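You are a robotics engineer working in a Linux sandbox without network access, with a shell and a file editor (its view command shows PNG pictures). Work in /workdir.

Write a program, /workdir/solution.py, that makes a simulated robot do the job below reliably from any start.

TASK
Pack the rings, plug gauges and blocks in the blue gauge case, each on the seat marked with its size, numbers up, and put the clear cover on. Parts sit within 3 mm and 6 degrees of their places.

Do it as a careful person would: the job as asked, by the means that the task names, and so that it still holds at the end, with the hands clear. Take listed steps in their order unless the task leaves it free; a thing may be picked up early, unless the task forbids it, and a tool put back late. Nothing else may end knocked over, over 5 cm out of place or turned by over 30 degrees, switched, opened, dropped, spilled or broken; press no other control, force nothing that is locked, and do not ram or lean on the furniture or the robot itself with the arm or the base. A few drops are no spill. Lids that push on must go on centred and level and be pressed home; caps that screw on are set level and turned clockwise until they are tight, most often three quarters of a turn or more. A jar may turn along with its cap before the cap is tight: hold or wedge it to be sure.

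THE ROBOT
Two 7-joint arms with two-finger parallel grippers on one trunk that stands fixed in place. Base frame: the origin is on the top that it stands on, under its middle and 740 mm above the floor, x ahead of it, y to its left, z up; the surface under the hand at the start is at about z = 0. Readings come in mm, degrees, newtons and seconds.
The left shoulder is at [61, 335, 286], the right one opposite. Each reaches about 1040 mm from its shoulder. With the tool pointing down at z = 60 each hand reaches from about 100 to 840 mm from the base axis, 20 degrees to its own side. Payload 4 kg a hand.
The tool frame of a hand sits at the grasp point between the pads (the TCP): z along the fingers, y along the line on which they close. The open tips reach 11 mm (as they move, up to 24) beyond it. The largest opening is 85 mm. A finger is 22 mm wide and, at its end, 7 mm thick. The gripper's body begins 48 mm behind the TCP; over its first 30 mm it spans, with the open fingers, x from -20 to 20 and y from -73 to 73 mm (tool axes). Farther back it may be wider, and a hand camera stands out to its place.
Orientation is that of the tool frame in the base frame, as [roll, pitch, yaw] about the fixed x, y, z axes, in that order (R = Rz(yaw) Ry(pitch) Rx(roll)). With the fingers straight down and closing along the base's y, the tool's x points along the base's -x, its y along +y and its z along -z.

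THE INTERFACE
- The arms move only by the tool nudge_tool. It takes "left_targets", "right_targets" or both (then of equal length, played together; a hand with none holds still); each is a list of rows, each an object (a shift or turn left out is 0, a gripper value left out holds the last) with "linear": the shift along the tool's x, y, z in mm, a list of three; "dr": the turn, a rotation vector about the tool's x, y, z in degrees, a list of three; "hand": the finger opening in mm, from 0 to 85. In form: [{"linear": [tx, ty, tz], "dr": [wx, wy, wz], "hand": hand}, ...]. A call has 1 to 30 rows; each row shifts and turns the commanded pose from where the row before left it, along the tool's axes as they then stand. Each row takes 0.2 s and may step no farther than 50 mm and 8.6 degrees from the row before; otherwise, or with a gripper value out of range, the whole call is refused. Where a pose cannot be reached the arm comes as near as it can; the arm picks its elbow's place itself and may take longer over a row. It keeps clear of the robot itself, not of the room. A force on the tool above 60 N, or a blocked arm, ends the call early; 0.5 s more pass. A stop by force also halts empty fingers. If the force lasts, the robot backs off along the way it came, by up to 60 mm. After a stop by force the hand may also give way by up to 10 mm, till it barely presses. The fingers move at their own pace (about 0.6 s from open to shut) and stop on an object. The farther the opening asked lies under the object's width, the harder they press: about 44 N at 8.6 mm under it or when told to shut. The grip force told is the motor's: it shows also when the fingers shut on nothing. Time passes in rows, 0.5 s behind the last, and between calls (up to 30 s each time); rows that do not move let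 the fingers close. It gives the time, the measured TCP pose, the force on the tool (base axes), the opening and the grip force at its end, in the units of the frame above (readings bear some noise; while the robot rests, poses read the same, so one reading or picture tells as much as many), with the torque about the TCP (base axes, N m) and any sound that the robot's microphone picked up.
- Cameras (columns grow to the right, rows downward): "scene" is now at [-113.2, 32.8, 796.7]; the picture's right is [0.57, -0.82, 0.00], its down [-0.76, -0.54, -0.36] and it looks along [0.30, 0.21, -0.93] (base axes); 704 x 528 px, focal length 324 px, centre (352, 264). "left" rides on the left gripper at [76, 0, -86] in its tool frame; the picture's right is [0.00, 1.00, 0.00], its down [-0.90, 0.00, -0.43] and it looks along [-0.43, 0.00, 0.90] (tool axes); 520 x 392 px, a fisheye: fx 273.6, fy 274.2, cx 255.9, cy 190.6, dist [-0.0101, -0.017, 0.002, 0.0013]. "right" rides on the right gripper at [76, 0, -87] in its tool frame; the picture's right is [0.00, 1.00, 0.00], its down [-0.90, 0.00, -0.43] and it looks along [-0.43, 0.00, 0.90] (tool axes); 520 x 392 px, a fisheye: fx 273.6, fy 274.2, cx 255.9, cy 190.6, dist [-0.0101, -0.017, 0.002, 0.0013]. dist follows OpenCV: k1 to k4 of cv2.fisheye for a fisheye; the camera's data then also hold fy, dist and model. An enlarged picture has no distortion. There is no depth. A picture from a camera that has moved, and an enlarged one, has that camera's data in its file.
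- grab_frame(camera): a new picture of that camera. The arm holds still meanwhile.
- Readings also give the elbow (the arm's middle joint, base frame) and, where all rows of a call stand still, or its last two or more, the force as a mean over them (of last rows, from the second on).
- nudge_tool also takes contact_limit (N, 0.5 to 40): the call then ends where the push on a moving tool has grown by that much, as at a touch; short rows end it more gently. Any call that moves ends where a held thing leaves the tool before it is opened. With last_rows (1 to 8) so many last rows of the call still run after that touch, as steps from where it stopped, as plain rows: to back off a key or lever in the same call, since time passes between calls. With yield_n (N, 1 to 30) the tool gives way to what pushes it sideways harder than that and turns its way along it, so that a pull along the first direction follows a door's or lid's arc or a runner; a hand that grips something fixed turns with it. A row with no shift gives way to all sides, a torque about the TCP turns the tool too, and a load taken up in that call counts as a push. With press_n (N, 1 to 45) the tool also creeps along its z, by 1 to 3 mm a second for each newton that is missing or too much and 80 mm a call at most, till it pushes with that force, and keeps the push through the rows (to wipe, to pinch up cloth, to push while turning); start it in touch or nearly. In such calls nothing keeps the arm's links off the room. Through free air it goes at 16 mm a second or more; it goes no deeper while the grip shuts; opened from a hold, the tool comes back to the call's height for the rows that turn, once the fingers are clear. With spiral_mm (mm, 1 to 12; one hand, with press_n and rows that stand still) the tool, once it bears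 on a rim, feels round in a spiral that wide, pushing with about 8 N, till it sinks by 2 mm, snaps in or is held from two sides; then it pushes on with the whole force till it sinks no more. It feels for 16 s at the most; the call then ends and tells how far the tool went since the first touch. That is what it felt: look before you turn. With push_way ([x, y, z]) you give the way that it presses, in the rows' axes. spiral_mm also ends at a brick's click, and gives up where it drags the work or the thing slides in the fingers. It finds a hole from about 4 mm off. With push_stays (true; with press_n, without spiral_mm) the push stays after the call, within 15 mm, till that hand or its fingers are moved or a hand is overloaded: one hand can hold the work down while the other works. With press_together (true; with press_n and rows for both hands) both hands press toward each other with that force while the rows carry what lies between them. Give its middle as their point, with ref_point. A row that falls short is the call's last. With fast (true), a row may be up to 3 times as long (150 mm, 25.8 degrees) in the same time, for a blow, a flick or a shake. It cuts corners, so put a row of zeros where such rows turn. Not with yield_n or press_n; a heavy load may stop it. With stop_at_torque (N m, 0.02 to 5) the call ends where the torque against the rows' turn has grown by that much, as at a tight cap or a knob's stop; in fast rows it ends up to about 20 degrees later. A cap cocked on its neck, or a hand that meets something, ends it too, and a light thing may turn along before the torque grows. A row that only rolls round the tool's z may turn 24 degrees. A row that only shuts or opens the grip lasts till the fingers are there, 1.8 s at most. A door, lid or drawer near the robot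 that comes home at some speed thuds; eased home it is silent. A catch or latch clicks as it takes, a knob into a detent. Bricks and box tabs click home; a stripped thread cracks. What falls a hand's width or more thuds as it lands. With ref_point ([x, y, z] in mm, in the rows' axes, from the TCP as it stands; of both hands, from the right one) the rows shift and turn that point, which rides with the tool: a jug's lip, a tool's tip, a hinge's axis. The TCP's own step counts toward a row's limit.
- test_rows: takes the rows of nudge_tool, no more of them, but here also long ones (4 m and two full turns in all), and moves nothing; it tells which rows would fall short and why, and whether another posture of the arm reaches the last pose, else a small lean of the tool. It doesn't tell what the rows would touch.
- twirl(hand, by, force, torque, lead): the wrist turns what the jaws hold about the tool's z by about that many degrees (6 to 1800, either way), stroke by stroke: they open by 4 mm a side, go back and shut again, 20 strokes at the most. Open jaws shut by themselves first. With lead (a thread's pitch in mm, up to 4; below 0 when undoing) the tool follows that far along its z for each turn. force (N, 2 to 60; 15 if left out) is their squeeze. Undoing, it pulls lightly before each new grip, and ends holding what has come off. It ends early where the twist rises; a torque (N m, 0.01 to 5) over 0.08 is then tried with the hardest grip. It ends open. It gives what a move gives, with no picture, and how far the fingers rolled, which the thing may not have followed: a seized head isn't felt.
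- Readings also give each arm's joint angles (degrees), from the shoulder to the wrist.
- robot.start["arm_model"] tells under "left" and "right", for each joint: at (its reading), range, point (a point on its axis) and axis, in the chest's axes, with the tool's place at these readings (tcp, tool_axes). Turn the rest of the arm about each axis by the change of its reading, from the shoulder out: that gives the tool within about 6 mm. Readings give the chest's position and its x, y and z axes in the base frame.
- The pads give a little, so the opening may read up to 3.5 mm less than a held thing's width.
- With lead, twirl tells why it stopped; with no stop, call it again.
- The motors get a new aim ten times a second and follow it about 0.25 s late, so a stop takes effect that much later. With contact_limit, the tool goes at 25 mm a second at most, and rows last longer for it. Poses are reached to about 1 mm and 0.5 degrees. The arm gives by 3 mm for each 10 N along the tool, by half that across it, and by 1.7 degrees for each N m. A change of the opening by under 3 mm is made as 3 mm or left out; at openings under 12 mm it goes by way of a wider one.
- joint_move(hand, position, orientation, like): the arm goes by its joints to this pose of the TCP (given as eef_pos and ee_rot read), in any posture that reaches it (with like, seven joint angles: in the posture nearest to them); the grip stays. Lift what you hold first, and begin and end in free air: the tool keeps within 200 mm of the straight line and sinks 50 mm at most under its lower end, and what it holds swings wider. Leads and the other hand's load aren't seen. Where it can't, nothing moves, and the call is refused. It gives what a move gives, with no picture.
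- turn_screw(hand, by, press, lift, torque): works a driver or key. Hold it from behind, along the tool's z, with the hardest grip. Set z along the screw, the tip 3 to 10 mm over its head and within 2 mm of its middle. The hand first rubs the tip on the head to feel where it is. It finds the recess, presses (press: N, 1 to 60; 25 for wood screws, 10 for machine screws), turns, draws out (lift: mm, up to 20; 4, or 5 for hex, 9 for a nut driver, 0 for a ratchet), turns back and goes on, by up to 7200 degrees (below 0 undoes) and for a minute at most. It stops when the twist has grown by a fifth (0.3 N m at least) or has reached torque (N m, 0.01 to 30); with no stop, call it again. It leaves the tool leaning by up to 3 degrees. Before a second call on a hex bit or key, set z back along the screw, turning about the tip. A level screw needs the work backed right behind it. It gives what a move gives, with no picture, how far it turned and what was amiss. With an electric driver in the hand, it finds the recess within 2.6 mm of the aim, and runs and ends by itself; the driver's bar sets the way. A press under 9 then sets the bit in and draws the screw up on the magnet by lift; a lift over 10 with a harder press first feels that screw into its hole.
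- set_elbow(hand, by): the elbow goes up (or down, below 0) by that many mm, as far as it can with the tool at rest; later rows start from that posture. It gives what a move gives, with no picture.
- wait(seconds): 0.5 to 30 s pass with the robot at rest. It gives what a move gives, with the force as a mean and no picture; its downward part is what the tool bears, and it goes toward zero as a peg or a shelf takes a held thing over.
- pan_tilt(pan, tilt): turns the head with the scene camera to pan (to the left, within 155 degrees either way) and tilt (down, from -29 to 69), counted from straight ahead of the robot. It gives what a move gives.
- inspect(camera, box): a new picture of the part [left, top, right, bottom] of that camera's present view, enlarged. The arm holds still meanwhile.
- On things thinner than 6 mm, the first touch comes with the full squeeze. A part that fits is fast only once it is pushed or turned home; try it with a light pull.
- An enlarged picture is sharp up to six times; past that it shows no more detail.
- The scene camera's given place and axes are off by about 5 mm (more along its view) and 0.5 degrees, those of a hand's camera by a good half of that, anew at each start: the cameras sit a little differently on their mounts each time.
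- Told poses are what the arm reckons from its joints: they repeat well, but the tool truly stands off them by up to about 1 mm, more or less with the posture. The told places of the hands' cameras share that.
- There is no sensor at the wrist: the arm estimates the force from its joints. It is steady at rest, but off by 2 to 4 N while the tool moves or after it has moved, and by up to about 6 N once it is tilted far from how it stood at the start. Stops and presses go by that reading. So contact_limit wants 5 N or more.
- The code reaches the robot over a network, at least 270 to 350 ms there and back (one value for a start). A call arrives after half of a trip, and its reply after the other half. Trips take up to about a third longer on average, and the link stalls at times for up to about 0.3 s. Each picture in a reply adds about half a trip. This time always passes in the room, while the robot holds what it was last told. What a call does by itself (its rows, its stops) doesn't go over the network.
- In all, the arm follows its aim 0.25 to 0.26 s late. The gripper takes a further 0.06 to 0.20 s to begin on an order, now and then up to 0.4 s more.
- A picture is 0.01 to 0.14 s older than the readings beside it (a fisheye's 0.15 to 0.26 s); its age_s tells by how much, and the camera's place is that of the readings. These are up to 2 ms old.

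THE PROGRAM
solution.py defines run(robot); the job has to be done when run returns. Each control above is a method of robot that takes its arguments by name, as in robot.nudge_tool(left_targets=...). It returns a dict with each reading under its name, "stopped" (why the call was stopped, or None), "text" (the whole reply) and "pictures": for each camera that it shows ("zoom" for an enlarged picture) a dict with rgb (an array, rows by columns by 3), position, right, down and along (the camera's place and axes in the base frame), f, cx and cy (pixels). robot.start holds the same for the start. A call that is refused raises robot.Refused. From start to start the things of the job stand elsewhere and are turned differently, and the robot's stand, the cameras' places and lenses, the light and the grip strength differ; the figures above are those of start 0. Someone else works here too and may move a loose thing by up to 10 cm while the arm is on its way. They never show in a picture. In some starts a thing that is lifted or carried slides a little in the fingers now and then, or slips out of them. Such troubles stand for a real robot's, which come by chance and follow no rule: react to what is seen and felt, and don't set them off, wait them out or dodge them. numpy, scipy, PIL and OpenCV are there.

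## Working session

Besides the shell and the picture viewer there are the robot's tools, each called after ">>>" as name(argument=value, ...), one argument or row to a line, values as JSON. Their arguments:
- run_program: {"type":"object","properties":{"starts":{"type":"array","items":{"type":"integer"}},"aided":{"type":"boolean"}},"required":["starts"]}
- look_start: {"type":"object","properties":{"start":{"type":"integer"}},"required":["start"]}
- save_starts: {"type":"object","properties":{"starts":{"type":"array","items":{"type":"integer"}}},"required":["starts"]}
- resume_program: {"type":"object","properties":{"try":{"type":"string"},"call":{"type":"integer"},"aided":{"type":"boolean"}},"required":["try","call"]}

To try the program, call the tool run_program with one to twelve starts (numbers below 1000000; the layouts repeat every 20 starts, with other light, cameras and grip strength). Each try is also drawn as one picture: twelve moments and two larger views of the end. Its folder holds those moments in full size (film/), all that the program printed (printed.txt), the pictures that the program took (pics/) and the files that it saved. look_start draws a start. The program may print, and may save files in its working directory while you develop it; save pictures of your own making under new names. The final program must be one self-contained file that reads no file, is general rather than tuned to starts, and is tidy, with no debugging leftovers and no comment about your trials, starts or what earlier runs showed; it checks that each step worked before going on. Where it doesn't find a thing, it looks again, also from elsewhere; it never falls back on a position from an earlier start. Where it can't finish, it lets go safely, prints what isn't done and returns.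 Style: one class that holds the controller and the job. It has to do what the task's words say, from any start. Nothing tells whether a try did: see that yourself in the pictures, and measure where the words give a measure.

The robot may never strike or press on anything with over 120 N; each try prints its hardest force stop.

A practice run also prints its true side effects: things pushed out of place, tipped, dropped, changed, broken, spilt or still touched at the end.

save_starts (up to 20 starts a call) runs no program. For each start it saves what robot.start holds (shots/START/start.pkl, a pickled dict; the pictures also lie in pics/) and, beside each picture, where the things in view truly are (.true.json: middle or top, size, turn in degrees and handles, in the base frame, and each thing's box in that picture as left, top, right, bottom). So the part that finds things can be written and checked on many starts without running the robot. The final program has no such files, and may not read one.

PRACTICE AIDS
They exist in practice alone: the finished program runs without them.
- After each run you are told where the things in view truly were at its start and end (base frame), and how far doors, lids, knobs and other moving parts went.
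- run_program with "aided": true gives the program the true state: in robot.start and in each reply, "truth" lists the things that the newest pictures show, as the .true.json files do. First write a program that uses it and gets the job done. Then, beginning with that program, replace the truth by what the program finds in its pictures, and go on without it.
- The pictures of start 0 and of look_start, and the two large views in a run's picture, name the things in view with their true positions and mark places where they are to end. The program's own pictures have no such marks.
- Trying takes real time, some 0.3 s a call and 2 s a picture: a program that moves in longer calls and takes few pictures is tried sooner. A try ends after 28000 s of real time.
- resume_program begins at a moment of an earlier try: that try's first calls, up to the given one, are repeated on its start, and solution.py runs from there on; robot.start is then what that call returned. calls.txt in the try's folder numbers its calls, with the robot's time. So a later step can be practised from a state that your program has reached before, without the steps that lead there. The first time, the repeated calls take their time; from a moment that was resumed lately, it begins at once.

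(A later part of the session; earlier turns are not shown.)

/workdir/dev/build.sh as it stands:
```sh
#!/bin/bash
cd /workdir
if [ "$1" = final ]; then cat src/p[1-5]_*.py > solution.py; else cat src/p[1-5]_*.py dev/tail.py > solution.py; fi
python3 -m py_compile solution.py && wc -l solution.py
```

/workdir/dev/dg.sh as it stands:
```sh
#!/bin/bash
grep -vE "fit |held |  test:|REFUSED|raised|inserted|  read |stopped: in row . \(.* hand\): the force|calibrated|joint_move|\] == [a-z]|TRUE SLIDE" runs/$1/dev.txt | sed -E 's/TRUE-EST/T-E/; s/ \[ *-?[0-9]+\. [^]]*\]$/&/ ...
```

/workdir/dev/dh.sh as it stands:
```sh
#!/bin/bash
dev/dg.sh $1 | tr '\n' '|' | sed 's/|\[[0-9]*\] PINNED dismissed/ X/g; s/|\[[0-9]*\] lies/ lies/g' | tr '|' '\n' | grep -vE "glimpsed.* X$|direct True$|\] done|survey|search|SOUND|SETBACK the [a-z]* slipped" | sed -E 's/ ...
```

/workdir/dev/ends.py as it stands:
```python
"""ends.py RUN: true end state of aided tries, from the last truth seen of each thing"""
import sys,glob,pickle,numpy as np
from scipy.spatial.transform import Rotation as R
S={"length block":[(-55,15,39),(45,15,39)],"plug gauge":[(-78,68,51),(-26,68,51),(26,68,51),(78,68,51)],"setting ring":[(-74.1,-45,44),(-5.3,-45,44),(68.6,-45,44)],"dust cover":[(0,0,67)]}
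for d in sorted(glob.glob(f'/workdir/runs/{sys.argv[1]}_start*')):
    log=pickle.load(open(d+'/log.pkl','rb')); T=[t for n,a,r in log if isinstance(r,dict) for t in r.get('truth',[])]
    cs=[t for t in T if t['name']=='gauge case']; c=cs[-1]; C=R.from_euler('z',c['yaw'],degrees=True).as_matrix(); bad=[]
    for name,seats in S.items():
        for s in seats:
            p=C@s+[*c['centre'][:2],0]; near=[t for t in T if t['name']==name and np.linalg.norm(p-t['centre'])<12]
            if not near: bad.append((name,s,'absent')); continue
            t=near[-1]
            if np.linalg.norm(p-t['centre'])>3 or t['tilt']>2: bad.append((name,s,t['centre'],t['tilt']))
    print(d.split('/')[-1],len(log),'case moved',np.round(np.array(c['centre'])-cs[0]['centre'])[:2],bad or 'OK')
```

>>> run_program(
  starts=[132,152,172,192,212,120,181,126,133,134,125,138],
  aided=true,
)

```text
start 132: the program ran to its end; ended at 1453 s after 775 calls; force stops 0; side effects: none; picture: runs/025_start132/film.png
truly, at the start (base frame, mm): setting ring middle [303.0, -108.0, 8.0], turned 15.0 degrees; setting ring middle [-36.0, 189.0, 8.0], turned -31.0 degrees; setting ring middle [279.0, -10.0, 8.0], turned -105.0 degrees; plug gauge middle [0.0, 288.0, 31.0], turned 164.0 degrees; plug gauge middle [291.0, -169.0, 31.0], turned -77.0 degrees; plug gauge middle [-67.0, 105.0, 31.0], turned 108.0 degrees; plug gauge middle [267.0, 90.0, 31.0], turned 80.0 degrees; length block middle [227.0, -98.0, 10.0], turned 62.0 degrees; length block middle [393.0, -126.0, 10.0], turned 122.0 degrees; dust cover middle [291.0, 542.0, 51.0], turned 23.0 degrees; gauge case middle [235.0, 250.0, 24.0], turned 90.0 degrees; plug gauge stand middle [130.0, -15.0, 11.0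], turned 90.0 degrees
truly, at the end (base frame, mm): setting ring middle [280.0, 176.0, 44.0], turned 45.0 degrees; setting ring middle [280.0, 245.0, 44.0], turned -142.0 degrees; setting ring middle [280.0, 319.0, 44.0], turned -119.0 degrees; plug gauge middle [167.0, 172.0, 51.0], turned 103.0 degrees; plug gauge middle [167.0, 224.0, 51.0], turned -32.0 degrees; plug gauge middle [73.0, 268.0, 9.0], turned 107.0 degrees; plug gauge middle [167.0, 328.0, 51.0], turned 20.0 degrees; length block middle [220.0, 195.0, 39.0], turned 90.0 degrees; length block middle [220.0, 295.0, 39.0], turned -90.0 degrees; dust cover middle [291.0, 542.0, 51.0], turned 23.0 degrees; gauge case middle [235.0, 250.0, 24.0], turned 90.0 degrees; plug gauge stand middle [130.0, -15.0, 11.0], turned 90.0 degrees
Trying again: the block has moved.
Trying again: the block slipped out of the fingers.
Trying again: the block slipped out of the fingers.
Trying again: the plug slipped out of the fingers.
Trying again: no arm can take the plug where it is.
Trying again: the plug slipped out of the fingers.
Trying again: no arm can take the plug where it is.
Trying again: no arm can take the plug where it is.
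Trying again: no arm can take the plug where it is.
Trying again: the plug slipped out of the fingers.
Trying again: no arm can take the plug where it is.
Trying again: no arm can take the plug where it is.
Trying again: no arm can take the plug where it is.
Trying again: no arm can take the plug where it is.
Trying again: the ring slipped out of the fingers.
Trying again: no arm can take the plug where it is.
Trying again: no arm can take the plug where it is.
Trying again: no arm can take the plug where it is.
Trying again: no arm can take the plug where it is.
Trying again: no arm can take the plug where it is.
Trying again: no arm can take the plug where it is.
Trying again: no arm can take the plug where it is.
T_SETBACKS: raise KeyError("too many setbacks")
                                    ^^^^^^^^^^^^^^^^^^^^^^^^^^^^^^^^^^^
KeyError: 'too many setbacks'

start 152: the program ran to its end; ended at 1036 s after 660 calls; force stops 0; side effects: none; picture: runs/025_start152/film.png
truly, at the start (base frame, mm): setting ring middle [303.0, -108.0, 8.0], turned 15.0 degrees; setting ring middle [-36.0, 189.0, 8.0], turned -31.0 degrees; setting ring middle [279.0, -10.0, 8.0], turned -105.0 degrees; plug gauge middle [0.0, 288.0, 31.0], turned 164.0 degrees; plug gauge middle [291.0, -169.0, 31.0], turned -77.0 degrees; plug gauge middle [-67.0, 105.0, 31.0], turned 108.0 degrees; plug gauge middle [267.0, 90.0, 31.0], turned 80.0 degrees; length block middle [227.0, -98.0, 10.0], turned 62.0 degrees; length block middle [393.0, -126.0, 10.0], turned 122.0 degrees; dust cover middle [291.0, 542.0, 51.0], turned 23.0 degrees; gauge case middle [235.0, 250.0, 24.0], turned 90.0 degrees; plug gauge stand middle [130.0, -15.0, 11.0], turned 90.0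 degrees
truly, at the end (base frame, mm): setting ring middle [280.0, 176.0, 44.0], turned 31.0 degrees; setting ring middle [280.0, 245.0, 44.0], turned -165.0 degrees; setting ring middle [280.0, 319.0, 44.0], turned -77.0 degrees; plug gauge middle [167.0, 172.0, 51.0], turned 160.0 degrees; plug gauge middle [167.0, 224.0, 51.0], turned -34.0 degrees; plug gauge middle [167.0, 276.0, 51.0], turned -12.0 degrees; plug gauge middle [167.0, 328.0, 51.0], turned -32.0 degrees; length block middle [220.0, 195.0, 39.0], turned 90.0 degrees; length block middle [219.0, 295.0, 39.0], turned 90.0 degrees; dust cover middle [235.0, 250.0, 67.0], turned -90.0 degrees; deburring brush middle [300.0, -885.0, 31.0], turned 90.0 degrees; drill middle [97.0, -783.0, 56.0], turned 90.0 degrees
Trying again: the block has moved.
Trying again: the block slipped out of the fingers.
Trying again: the plug slipped out of the fingers.
Trying again: the plug has moved.
Trying again: the ring slipped out of the fingers.
Trying again: the ring slipped out of the fingers.
Trying again: the ring slipped out of the fingers.
Trying again: the ring slipped out of the fingers.
Trying again: no arm can take the ring where it is.
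All gauges are packed and the cover is on.

start 172: the program ran to its end; ended at 1203 s after 759 calls; force stops 0; side effects: none; picture: runs/025_start172/film.png
truly, at the start (base frame, mm): setting ring middle [303.0, -108.0, 8.0], turned 15.0 degrees; setting ring middle [-36.0, 189.0, 8.0], turned -31.0 degrees; setting ring middle [279.0, -10.0, 8.0], turned -105.0 degrees; plug gauge middle [0.0, 288.0, 31.0], turned 164.0 degrees; plug gauge middle [291.0, -169.0, 31.0], turned -77.0 degrees; plug gauge middle [-67.0, 105.0, 31.0], turned 108.0 degrees; plug gauge middle [267.0, 90.0, 31.0], turned 80.0 degrees; length block middle [227.0, -98.0, 10.0], turned 62.0 degrees; length block middle [393.0, -126.0, 10.0], turned 122.0 degrees; dust cover middle [291.0, 542.0, 51.0], turned 23.0 degrees; gauge case middle [235.0, 250.0, 24.0], turned 90.0 degrees
truly, at the end (base frame, mm): setting ring middle [280.0, 176.0, 44.0], turned 0.0 degrees; setting ring middle [280.0, 245.0, 44.0], turned -53.0 degrees; setting ring middle [280.0, 319.0, 44.0], turned -165.0 degrees; plug gauge middle [167.0, 172.0, 51.0], turned 155.0 degrees; plug gauge middle [167.0, 224.0, 51.0], turned -41.0 degrees; plug gauge middle [167.0, 276.0, 51.0], turned 52.0 degrees; plug gauge middle [167.0, 328.0, 51.0], turned 117.0 degrees; length block middle [220.0, 195.0, 39.0], turned 90.0 degrees; length block middle [220.0, 295.0, 39.0], turned 90.0 degrees; dust cover middle [235.0, 251.0, 67.0], turned -90.0 degrees; deburring brush middle [300.0, -885.0, 31.0], turned 90.0 degrees
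Trying again: the block slipped out of the fingers.
Trying again: the block shows no number on top.
Trying again: the block slipped out of the fingers.
Trying again: the plug slipped out of the fingers.
Trying again: the plug slipped out of the fingers.
Trying again: the plug has moved.
Trying again: the plug slipped out of the fingers.
Trying again: the plug slipped out of the fingers.
Trying again: the ring slipped out of the fingers.
Trying again: the cover slipped out of the fingers.
All gauges are packed and the cover is on.

start 192: the program ran to its end; ended at 851 s after 563 calls; force stops 0; side effects: none; picture: runs/025_start192/film.png
truly, at the start (base frame, mm): setting ring middle [303.0, -108.0, 8.0], turned 15.0 degrees; setting ring middle [-36.0, 189.0, 8.0], turned -31.0 degrees; setting ring middle [279.0, -10.0, 8.0], turned -105.0 degrees; plug gauge middle [0.0, 288.0, 31.0], turned 164.0 degrees; plug gauge middle [291.0, -169.0, 31.0], turned -77.0 degrees; plug gauge middle [-67.0, 105.0, 31.0], turned 108.0 degrees; plug gauge middle [267.0, 90.0, 31.0], turned 80.0 degrees; length block middle [227.0, -98.0, 10.0], turned 62.0 degrees; length block middle [393.0, -126.0, 10.0], turned 122.0 degrees; dust cover middle [291.0, 542.0, 51.0], turned 23.0 degrees; gauge case middle [235.0, 250.0, 24.0], turned 90.0 degrees; plug gauge stand middle [130.0, -15.0, 11.0], turned 90.0 degrees
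truly, at the end (base frame, mm): setting ring middle [280.0, 176.0, 44.0], turned 36.0 degrees; setting ring middle [280.0, 245.0, 44.0], turned -64.0 degrees; setting ring middle [280.0, 319.0, 44.0], turned -89.0 degrees; plug gauge middle [167.0, 172.0, 51.0], turned -137.0 degrees; plug gauge middle [167.0, 224.0, 51.0], turned -78.0 degrees; plug gauge middle [167.0, 276.0, 51.0], turned -136.0 degrees; plug gauge middle [167.0, 328.0, 51.0], turned 140.0 degrees; length block middle [220.0, 195.0, 39.0], turned 90.0 degrees; length block middle [220.0, 295.0, 39.0], turned 91.0 degrees; dust cover middle [235.0, 251.0, 67.0], turned -90.0 degrees; deburring brush middle [300.0, -885.0, 31.0], turned 90.0 degrees
Trying again: the block slipped out of the fingers.
Trying again: the plug slipped out of the fingers.
Trying again: the plug slipped out of the fingers.
Trying again: the plug slipped out of the fingers.
Trying again: the plug has moved.
Trying again: the plug slipped out of the fingers.
Trying again: the ring slipped out of the fingers.
All gauges are packed and the cover is on.

start 212: the program ran to its end; ended at 815 s after 600 calls; force stops 0; side effects: none; picture: runs/025_start212/film.png
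truly, at the start (base frame, mm): setting ring middle [303.0, -108.0, 8.0], turned 15.0 degrees; setting ring middle [-36.0, 189.0, 8.0], turned -31.0 degrees; setting ring middle [279.0, -10.0, 8.0], turned -105.0 degrees; plug gauge middle [0.0, 288.0, 31.0], turned 164.0 degrees; plug gauge middle [291.0, -169.0, 31.0], turned -77.0 degrees; plug gauge middle [-67.0, 105.0, 31.0], turned 108.0 degrees; plug gauge middle [267.0, 90.0, 31.0], turned 80.0 degrees; length block middle [227.0, -98.0, 10.0], turned 62.0 degrees; length block middle [393.0, -126.0, 10.0], turned 122.0 degrees; dust cover middle [291.0, 542.0, 51.0], turned 23.0 degrees; gauge case middle [235.0, 250.0, 24.0], turned 90.0 degrees
truly, at the end (base frame, mm): setting ring middle [280.0, 176.0, 44.0], turned 75.0 degrees; setting ring middle [280.0, 245.0, 44.0], turned -61.0 degrees; setting ring middle [280.0, 319.0, 44.0], turned -106.0 degrees; plug gauge middle [167.0, 172.0, 51.0], turned -148.0 degrees; plug gauge middle [167.0, 224.0, 51.0], turned -46.0 degrees; plug gauge middle [167.0, 276.0, 51.0], turned -126.0 degrees; plug gauge middle [167.0, 328.0, 51.0], turned 124.0 degrees; length block middle [220.0, 196.0, 39.0], turned 90.0 degrees; length block middle [220.0, 296.0, 39.0], turned 90.0 degrees; dust cover middle [235.0, 250.0, 67.0], turned -90.0 degrees; deburring brush middle [300.0, -885.0, 31.0], turned 90.0 degrees; drill middle [97.0, -783.0, 56.0], turned 90.0 degrees
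Trying again: the block slipped out of the fingers.
Trying again: the plug slipped out of the fingers.
Trying again: the plug slipped out of the fingers.
Trying again: the ring slipped out of the fingers.
Trying again: no hand can look into the case.
Trying again: the cover slipped out of the fingers.
Trying again: the cover slipped out of the fingers.
All gauges are packed and the cover is on.

start 120: the program ran to its end; ended at 678 s after 482 calls; force stops 0; side effects: none; picture: runs/025_start120/film.png
truly, at the start (base frame, mm): setting ring middle [290.0, -169.0, 8.0], turned 73.0 degrees; setting ring middle [46.0, 181.0, 8.0], turned 161.0 degrees; setting ring middle [461.0, -103.0, 8.0], turned -1.0 degrees; plug gauge middle [199.0, -199.0, 31.0], turned 138.0 degrees; plug gauge middle [46.0, -76.0, 31.0], turned -19.0 degrees; plug gauge middle [109.0, 158.0, 31.0], turned -50.0 degrees; plug gauge middle [449.0, 170.0, 31.0], turned 165.0 degrees; length block middle [105.0, 28.0, 10.0], turned -43.0 degrees; length block middle [391.0, -162.0, 10.0], turned 174.0 degrees; dust cover middle [248.0, 513.0, 51.0], turned -155.0 degrees; gauge case middle [285.0, 200.0, 24.0], turned 90.0 degrees; plug gauge stand middle [180.0, -65.0, 11.0], turned 90.0 degrees
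truly, at the end (base frame, mm): setting ring middle [330.0, 126.0, 44.0], turned 27.0 degrees; setting ring middle [330.0, 195.0, 44.0], turned 176.0 degrees; setting ring middle [330.0, 269.0, 44.0], turned 43.0 degrees; plug gauge middle [217.0, 122.0, 51.0], turned 108.0 degrees; plug gauge middle [217.0, 174.0, 51.0], turned 168.0 degrees; plug gauge middle [217.0, 226.0, 51.0], turned -50.0 degrees; plug gauge middle [217.0, 278.0, 51.0], turned -120.0 degrees; length block middle [270.0, 145.0, 39.0], turned -90.0 degrees; length block middle [270.0, 245.0, 39.0], turned -90.0 degrees; dust cover middle [286.0, 199.0, 67.0], turned 90.0 degrees; drill middle [147.0, -833.0, 56.0], turned 90.0 degrees
Trying again: the block slipped out of the fingers.
Trying again: the plug slipped out of the fingers.
Trying again: the plug slipped out of the fingers.
Trying again: the ring slipped out of the fingers.
Trying again: the ring has moved.
All gauges are packed and the cover is on.

start 181: the program ran to its end; ended at 648 s after 446 calls; force stops 0; side effects: none; picture: runs/025_start181/film.png
truly, at the start (base frame, mm): setting ring middle [423.0, -39.0, 8.0], turned -72.0 degrees; setting ring middle [259.0, -213.0, 8.0], turned -8.0 degrees; setting ring middle [70.0, 141.0, 8.0], turned 172.0 degrees; plug gauge middle [179.0, -290.0, 31.0], turned -168.0 degrees; plug gauge middle [363.0, -154.0, 31.0], turned -24.0 degrees; plug gauge middle [225.0, -47.0, 31.0], turned 89.0 degrees; plug gauge middle [279.0, -19.0, 31.0], turned 39.0 degrees; length block middle [288.0, -88.0, 10.0], turned -177.0 degrees; length block middle [434.0, -144.0, 10.0], turned 178.0 degrees; dust cover middle [311.0, 469.0, 51.0], turned -89.0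 degrees; gauge case middle [235.0, 150.0, 24.0], turned 90.0 degrees; plug gauge stand middle [130.0, -115.0, 11.0], turned 90.0 degrees
truly, at the end (base frame, mm): setting ring middle [280.0, 76.0, 44.0], turned -96.0 degrees; setting ring middle [280.0, 145.0, 44.0], turned 73.0 degrees; setting ring middle [280.0, 219.0, 44.0], turned 158.0 degrees; plug gauge middle [167.0, 72.0, 51.0], turned -138.0 degrees; plug gauge middle [167.0, 124.0, 51.0], turned 51.0 degrees; plug gauge middle [167.0, 176.0, 51.0], turned -35.0 degrees; plug gauge middle [167.0, 228.0, 51.0], turned 84.0 degrees; length block middle [220.0, 95.0, 39.0], turned -90.0 degrees; length block middle [220.0, 196.0, 39.0], turned -90.0 degrees; dust cover middle [235.0, 150.0, 67.0], turned -90.0 degrees
Trying again: the plug slipped out of the fingers.
Trying again: the ring slipped out of the fingers.
Trying again: the ring slipped out of the fingers.
Trying again: the cover has moved.
All gauges are packed and the cover is on.

start 126: the program ran to its end; ended at 854 s after 573 calls; force stops 0; side effects: gc plug17 on the floor; picture: runs/025_start126/film.png
truly, at the start (base frame, mm): setting ring middle [13.0, -118.0, 8.0], turned -137.0 degrees; setting ring middle [271.0, -141.0, 8.0], turned 64.0 degrees; setting ring middle [351.0, -21.0, 8.0], turned 76.0 degrees; plug gauge middle [249.0, -42.0, 31.0], turned -135.0 degrees; plug gauge middle [557.0, -37.0, 31.0], turned 62.0 degrees; plug gauge middle [501.0, 107.0, 31.0], turned -103.0 degrees; plug gauge middle [278.0, 44.0, 31.0], turned 35.0 degrees; length block middle [349.0, -130.0, 10.0], turned -53.0 degrees; length block middle [107.0, 210.0, 10.0], turned 63.0 degrees; dust cover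 middle [324.0, 509.0, 51.0], turned -129.0 degrees; gauge case middle [285.0, 200.0, 24.0], turned 90.0 degrees; plug gauge stand middle [180.0, -65.0, 11.0], turned 90.0 degrees
truly, at the end (base frame, mm): setting ring middle [330.0, 126.0, 44.0], turned -92.0 degrees; setting ring middle [330.0, 195.0, 44.0], turned 90.0 degrees; setting ring middle [330.0, 269.0, 44.0], turned 91.0 degrees; plug gauge middle [217.0, 122.0, 51.0], turned -105.0 degrees; plug gauge middle [217.0, 174.0, 51.0], turned 91.0 degrees; plug gauge middle [217.0, 278.0, 51.0], turned 65.0 degrees; length block middle [270.0, 145.0, 39.0], turned 89.0 degrees; length block middle [270.0, 246.0, 39.0], turned 90.0 degrees; dust cover middle [324.0, 509.0, 51.0], turned -129.0 degrees; drill middle [147.0, -833.0, 56.0], turned 90.0 degrees
Trying again: the block slipped out of the fingers.
Trying again: the block slipped out of the fingers.
Trying again: the block slipped out of the fingers.
Trying again: the block does not lie as it seemed to.
Trying again: the plug slipped out of the fingers.
Trying again: the ring slipped out of the fingers.
Not done: plug 17, the cover

start 133: the program ran to its end; ended at 756 s after 501 calls; force stops 0; side effects: none; picture: runs/025_start133/film.png
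truly, at the start (base frame, mm): setting ring middle [231.0, 18.0, 8.0], turned 113.0 degrees; setting ring middle [166.0, -66.0, 8.0], turned 156.0 degrees; setting ring middle [506.0, -160.0, 8.0], turned 61.0 degrees; plug gauge middle [43.0, -70.0, 31.0], turned -6.0 degrees; plug gauge middle [443.0, 211.0, 31.0], turned -169.0 degrees; plug gauge middle [355.0, 250.0, 31.0], turned 19.0 degrees; plug gauge middle [454.0, -341.0, 31.0], turned -68.0 degrees; length block middle [267.0, 175.0, 10.0], turned -77.0 degrees; length block middle [118.0, 117.0, 10.0], turned 11.0 degrees; dust cover middle [418.0, -515.0, 51.0], turned 39.0 degrees; plug gauge stand middle [420.0, 65.0, 11.0], turned -90.0 degrees; gauge case middle [315.0, -200.0, 24.0], turned -90.0 degrees
truly, at the end (base frame, mm): setting ring middle [270.0, -126.0, 44.0], turned 128.0 degrees; setting ring middle [270.0, -195.0, 44.0], turned 156.0 degrees; setting ring middle [270.0, -269.0, 44.0], turned 30.0 degrees; plug gauge middle [383.0, -122.0, 51.0], turned 25.0 degrees; plug gauge middle [383.0, -174.0, 51.0], turned 34.0 degrees; plug gauge middle [383.0, -226.0, 51.0], turned -78.0 degrees; plug gauge middle [383.0, -278.0, 51.0], turned -53.0 degrees; length block middle [330.0, -145.0, 39.0], turned -90.0 degrees; length block middle [330.0, -245.0, 39.0], turned -90.0 degrees; dust cover middle [315.0, -200.0, 67.0], turned 90.0 degrees
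Trying again: the block slipped out of the fingers.
Trying again: the plug slipped out of the fingers.
Trying again: the plug slipped out of the fingers.
Trying again: the plug slipped out of the fingers.
Trying again: the ring slipped out of the fingers.
All gauges are packed and the cover is on.

start 134: the program ran to its end; ended at 850 s after 559 calls; force stops 0; side effects: none; picture: runs/025_start134/film.png
truly, at the start (base frame, mm): setting ring middle [155.0, 33.0, 8.0], turned -33.0 degrees; setting ring middle [421.0, -253.0, 8.0], turned 68.0 degrees; setting ring middle [496.0, 10.0, 8.0], turned -175.0 degrees; plug gauge middle [227.0, 37.0, 31.0], turned -72.0 degrees; plug gauge middle [418.0, 154.0, 31.0], turned 77.0 degrees; plug gauge middle [297.0, -32.0, 31.0], turned -17.0 degrees; plug gauge middle [255.0, -90.0, 31.0], turned 92.0 degrees; length block middle [70.0, -74.0, 10.0], turned -64.0 degrees; length block middle [263.0, 210.0, 10.0], turned 175.0 degrees; dust cover middle [186.0, -545.0, 51.0], turned -129.0 degrees; plug gauge stand middle [370.0, 15.0, 11.0], turned -90.0 degrees; gauge case middle [265.0, -250.0, 24.0], turned -90.0 degrees
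truly, at the end (base frame, mm): setting ring middle [220.0, -176.0, 44.0], turned 7.0 degrees; setting ring middle [220.0, -245.0, 44.0], turned 21.0 degrees; setting ring middle [220.0, -319.0, 44.0], turned 140.0 degrees; plug gauge middle [333.0, -172.0, 51.0], turned -109.0 degrees; plug gauge middle [333.0, -224.0, 51.0], turned 63.0 degrees; plug gauge middle [333.0, -276.0, 51.0], turned -47.0 degrees; plug gauge middle [333.0, -328.0, 51.0], turned -166.0 degrees; length block middle [280.0, -195.0, 39.0], turned -89.0 degrees; length block middle [280.0, -295.0, 39.0], turned -89.0 degrees; dust cover middle [266.0, -249.0, 67.0], turned 90.0 degrees; collet board middle [295.0, 855.0, 12.0], turned -90.0 degrees
Trying again: the block slipped out of the fingers.
Trying again: the block slipped out of the fingers.
Trying again: the plug slipped out of the fingers.
Trying again: the plug slipped out of the fingers.
Trying again: the plug slipped out of the fingers.
Trying again: the plug does not lie as it seemed to.
Trying again: the ring slipped out of the fingers.
Trying again: the ring slipped out of the fingers.
All gauges are packed and the cover is on.

start 125: the program ran to its end; ended at 965 s after 638 calls; force stops 0; side effects: none; picture: runs/025_start125/film.png
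truly, at the start (base frame, mm): setting ring middle [144.0, -122.0, 8.0], turned -140.0 degrees; setting ring middle [314.0, -167.0, 8.0], turned 51.0 degrees; setting ring middle [421.0, -100.0, 8.0], turned 164.0 degrees; plug gauge middle [67.0, -128.0, 31.0], turned -96.0 degrees; plug gauge middle [306.0, -226.0, 31.0], turned -92.0 degrees; plug gauge middle [144.0, -21.0, 31.0], turned -41.0 degrees; plug gauge middle [468.0, -215.0, 31.0], turned 155.0 degrees; length block middle [377.0, -8.0, 10.0], turned -52.0 degrees; length block middle [457.0, 35.0, 10.0], turned -105.0 degrees; dust cover middle [323.0, 518.0, 51.0], turned 75.0 degrees; gauge case middle [335.0, 200.0, 24.0], turned 90.0 degrees; plug gauge stand middle [230.0, -65.0, 11.0], turned 90.0 degrees
truly, at the end (base frame, mm): setting ring middle [380.0, 126.0, 44.0], turned -95.0 degrees; setting ring middle [380.0, 195.0, 44.0], turned 126.0 degrees; setting ring middle [380.0, 269.0, 44.0], turned 164.0 degrees; plug gauge middle [267.0, 122.0, 51.0], turned 139.0 degrees; plug gauge middle [267.0, 174.0, 51.0], turned 98.0 degrees; plug gauge middle [267.0, 226.0, 51.0], turned 19.0 degrees; plug gauge middle [267.0, 278.0, 51.0], turned -69.0 degrees; length block middle [320.0, 146.0, 39.0], turned -89.0 degrees; length block middle [320.0, 245.0, 39.0], turned -90.0 degrees; dust cover middle [336.0, 200.0, 67.0], turned 90.0 degrees; drill middle [197.0, -833.0, 56.0], turned 90.0 degrees
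Trying again: the block slipped out of the fingers.
Trying again: the block slipped out of the fingers.
Trying again: the plug slipped out of the fingers.
Trying again: the plug slipped out of the fingers.
Trying again: the plug slipped out of the fingers.
Trying again: the cover slipped out of the fingers.
All gauges are packed and the cover is on.

start 138: the program ran to its end; ended at 724 s after 507 calls; force stops 0; side effects: none; picture: runs/025_start138/film.png
truly, at the start (base frame, mm): setting ring middle [169.0, 252.0, 8.0], turned 70.0 degrees; setting ring middle [106.0, -81.0, 8.0], turned -112.0 degrees; setting ring middle [483.0, -81.0, 8.0], turned 174.0 degrees; plug gauge middle [170.0, 110.0, 31.0], turned 142.0 degrees; plug gauge middle [534.0, 223.0, 31.0], turned -131.0 degrees; plug gauge middle [446.0, 23.0, 31.0], turned 34.0 degrees; plug gauge middle [342.0, 41.0, 31.0], turned -28.0 degrees; length block middle [193.0, 164.0, 10.0], turned -106.0 degrees; length block middle [169.0, -207.0, 10.0], turned -24.0 degrees; dust cover middle [448.0, 551.0, 51.0], turned 43.0 degrees; gauge case middle [335.0, 250.0, 24.0], turned 90.0 degrees; plug gauge stand middle [230.0, -15.0, 11.0], turned 90.0 degrees
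truly, at the end (base frame, mm): setting ring middle [380.0, 176.0, 44.0], turned 44.0 degrees; setting ring middle [380.0, 245.0, 44.0], turned -111.0 degrees; setting ring middle [380.0, 319.0, 44.0], turned -121.0 degrees; plug gauge middle [267.0, 172.0, 51.0], turned 127.0 degrees; plug gauge middle [267.0, 224.0, 51.0], turned -101.0 degrees; plug gauge middle [267.0, 276.0, 51.0], turned 62.0 degrees; plug gauge middle [267.0, 328.0, 51.0], turned -59.0 degrees; length block middle [320.0, 196.0, 39.0], turned -90.0 degrees; length block middle [320.0, 295.0, 39.0], turned -91.0 degrees; dust cover middle [335.0, 251.0, 67.0], turned -90.0 degrees; drill middle [197.0, -783.0, 56.0], turned 90.0 degrees; deburring brush middle [400.0, -885.0, 31.0], turned 90.0 degrees; collet board middle [305.0, -855.0, 12.0], turned 90.0 degrees; end mill middle [197.0, -855.0, 50.0], turned 90.0 degrees
Trying again: the ring has moved.
Trying again: the ring slipped out of the fingers.
Trying again: the ring slipped out of the fingers.
Trying again: the ring slipped out of the fingers.
Trying again: the cover slipped out of the fingers.
All gauges are packed and the cover is on.
```

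```bash
cd /workdir; python3 dev/ends.py 025 | cut -c1-170; grep -c BUG runs/025_*/dev.txt | tr '\n' ' '; echo; grep -E "DROP plug|TRUE SLIDE.* w 2[0-9]" runs/025_start126/dev.txt | cut -c1-150; echo; dev/dh.sh 025_start132 | sed -n '8,34p'; echo; grep -B14 -A6 "no hand can look" runs/025_start212/dev.txt | cut -c1-170
```

```text
025_start120 483 case moved [0. 0.] OK
025_start125 639 case moved [0. 0.] OK
025_start126 574 case moved [0. 0.] [('plug gauge', (26, 68, 51), 'absent'), ('dust cover', (0, 0, 67), 'absent')]
025_start132 776 case moved [0. 0.] [('plug gauge', (26, 68, 51), 'absent'), ('dust cover', (0, 0, 67), 'absent')]
025_start133 502 case moved [0. 0.] OK
025_start134 560 case moved [0. 0.] OK
025_start138 508 case moved [0. 0.] OK
025_start152 661 case moved [0. 0.] OK
025_start172 760 case moved [0. 0.] OK
025_start181 447 case moved [0. 0.] OK
025_start192 564 case moved [0. 0.] OK
025_start212 601 case moved [0. 0.] OK
runs/025_start120/dev.txt:0 runs/025_start125/dev.txt:0 runs/025_start126/dev.txt:0 runs/025_start132/dev.txt:0 runs/025_start133/dev.txt:0 runs/025_start134/dev.txt:0 runs/025_start138/dev.txt:0 runs/025_start152/dev.txt:0 runs/025_start172/dev.txt:0 runs/025_start181/dev.txt:0 runs/025_start192/dev.txt:0 runs/025_start212/dev.txt:0 
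[122 167s]   TRUE SLIDE [ 3.6 33.5 76.7 30. ] w 28.5 [345.0, -21.0, 24.0] 30 2.0 tool [332.  11. 122.]
[192 286s]   TRUE SLIDE [ -0.8   0.5  -0.5 -30. ] w 20.1 [460.0, -100.0, 91.0] 1 15.0 tool [ 454. -101.  111.]
[314 439s] DROP plug 17 [348. 181. 140.]

[109] DROP block 55 [220. 296. 142.]
[113] recovered bl55!(220,296)
[113] == PIN block 55 suspect [220. 296. 20.] lies s0.99 n270 lean 0 bottom 36.4
[126] number True lean 0
[126] PINNED block 55 measured s0.99 n270 [245. 272. 36.] T-E [-1.3, 0.4, -0.4] tilt 0 (est 0.0) dyaw 0.5
[191] DROP plug 17 [172. 278. 156.]
[195] recovered pl17!(168,276)
[195] == PIN plug 17 suspect [168. 276. 51.] lies s0.82 n270 lean 90 bottom -1.2
[213] PINNED plug None measured s0.82 n270 [ 44. 258. 9.] T-E [-0.5, 0.1, 0.5] tilt 90 (est 90.0)
[213] NO PLAN plug 1.5
[216] NO PLAN plug 1.5
[219] NO PLAN plug 1.5
[219] SETBACK no arm can take the plug where it is
[223] recovered pl!(44,258,9
[223] == PIN plug None suspect [ 92. 274. 9.] lies s0.81 n270 lean 90 bottom -0.2
[233] PINNED plug None measured s0.81 n270 [ 44. 259. 8.] T-E [-0.8, 0.0, 0.5] tilt 90 (est 90.0)
[233] NO PLAN plug 1.5
[249] DROP plug 12 [ 15. 241. 134.]
[253] recovered pl=(44,259,8 pl12!(22,244)
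[253] NO PLAN plug 1.5
[256] NO PLAN plug 1.5
[260] NO PLAN plug 1.5
[260] SETBACK no arm can take the plug where it is
[267] recovered pl!(44,259,8
[267] == PIN plug None suspect [ 92. 274. 9.] lies s0.76 n270 lean 90 bottom -0.6
[277] PINNED plug None measured s0.76 n270 [ 44. 259. 9.] T-E [-0.9, -0.1, 0.5] tilt 90 (est 90.0)
[277] NO PLAN plug 1.5

[475 627s]   test: right hand would fall short: row 5 (row 5: the arm would meet the other arm; short by 12.0 mm and 1.0 degrees; no clear posture reaches the last pose f
[475 627s]   raised 32
[476 627s]   test: right hand would fall short: row 5 (row 5: the arm would meet the other arm; short by 23.0 mm and 2.0 degrees; no clear posture reaches the last pose f
[477 627s]   test: right hand would fall short: row 5 (row 5: the arm would meet the other arm; short by 23.0 mm and 2.0 degrees; no clear posture reaches the last pose f
[480 630s] REFUSED joint_move it found no way there; nothing moved
[481 630s]   test: right hand would fall short: row 3, 4 (row 3: the arm would meet the other arm; short by 4.0 mm and 7.0 degrees; no clear posture reaches the last pose
[482 630s]   test: right hand would fall short: row 4 (row 4: the arm would meet the other arm; short by 14.0 mm and 3.0 degrees; no clear posture reaches the last pose f
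[482 630s]   raised 18
[483 630s]   test: right hand would fall short: row 5, 6 (row 5: the arm would meet the other arm; short by 10.0 mm and 14.0 degrees; no clear posture reaches the last po
[484 630s]   test: right hand would fall short: row 5, 6 (row 5: the arm would meet the other arm; short by 16.0 mm and 3.0 degrees; no clear posture reaches the last pos
[484 630s]   raised 32
[485 630s]   test: right hand would fall short: row 6 (row 6: the arm would meet the other arm; short by 23.0 mm and 2.0 degrees; no clear posture reaches the last pose f
[486 630s]   test: right hand would fall short: row 6 (row 6: the arm would meet the other arm; short by 23.0 mm and 2.0 degrees; no clear posture reaches the last pose f
[489 634s] REFUSED joint_move it found no way there; nothing moved
[489 634s] SETBACK no hand can look into the case
[491 636s] recovered ca(236,250) st(130,-15) co!(290,537)
[491 636s] == PIN cover None suspect [290. 537.  91.]
[494 644s]   test: left hand would fall short: row 1 (row 1: joint 1 at its end (1 is at the shoulder); short by 13.0 mm and 3.0 degrees; another posture of the arm reach
[495 644s]   test: left hand would fall short: row 1 (row 1: joint 1 at its end (1 is at the shoulder); short by 35.0 mm and 6.0 degrees; another posture of the arm reach
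[495 644s]   raised 18
[504 663s]   lies s0.76 n558 lean 0 bottom 0.5
```

```bash
cd /workdir && dev/build.sh final && wc -l solution.py && python3 dev/lint.py && tail -30 solution.py && ls runs | tail -5
```

```text
1981 solution.py
1981 solution.py
unused fn run
unused attrs []
            self.park()

    def run(self):
        setbacks = RuntimeError, ValueError, IndexError, self.robot.Refused  # also of a fit with nothing to go by
        troubled = False
        for _ in range(70):
            try:
                if troubled:
                    self.recover()
                troubled = False
                if not self.step():
                    break
            except setbacks as setback:
                print(f"Trying again: {setback}.")
                troubled = True
                if self.current and self.current.state != "packed":
                    self.current.state = "suspect"
                    self.current.setbacks += not self.has_slipped()
                    self.mishap = middle_of(self.current)[:2]
        try:
            self.withdraw()
        except setbacks as setback:
            print(f"The hand stays where it is: {setback}.")
        left = [f"{kind} {size}" for kind in PARTS for size in self.free_sizes(kind)]
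        left += [] if self.all_of("cover", "packed") else ["the cover"]
        print("Not done: " + ", ".join(left) if left else "All gauges are packed and the cover is on.")


def run(robot):
    GaugePacker(robot).run()
025_start152
025_start172
025_start181
025_start192
025_start212
```

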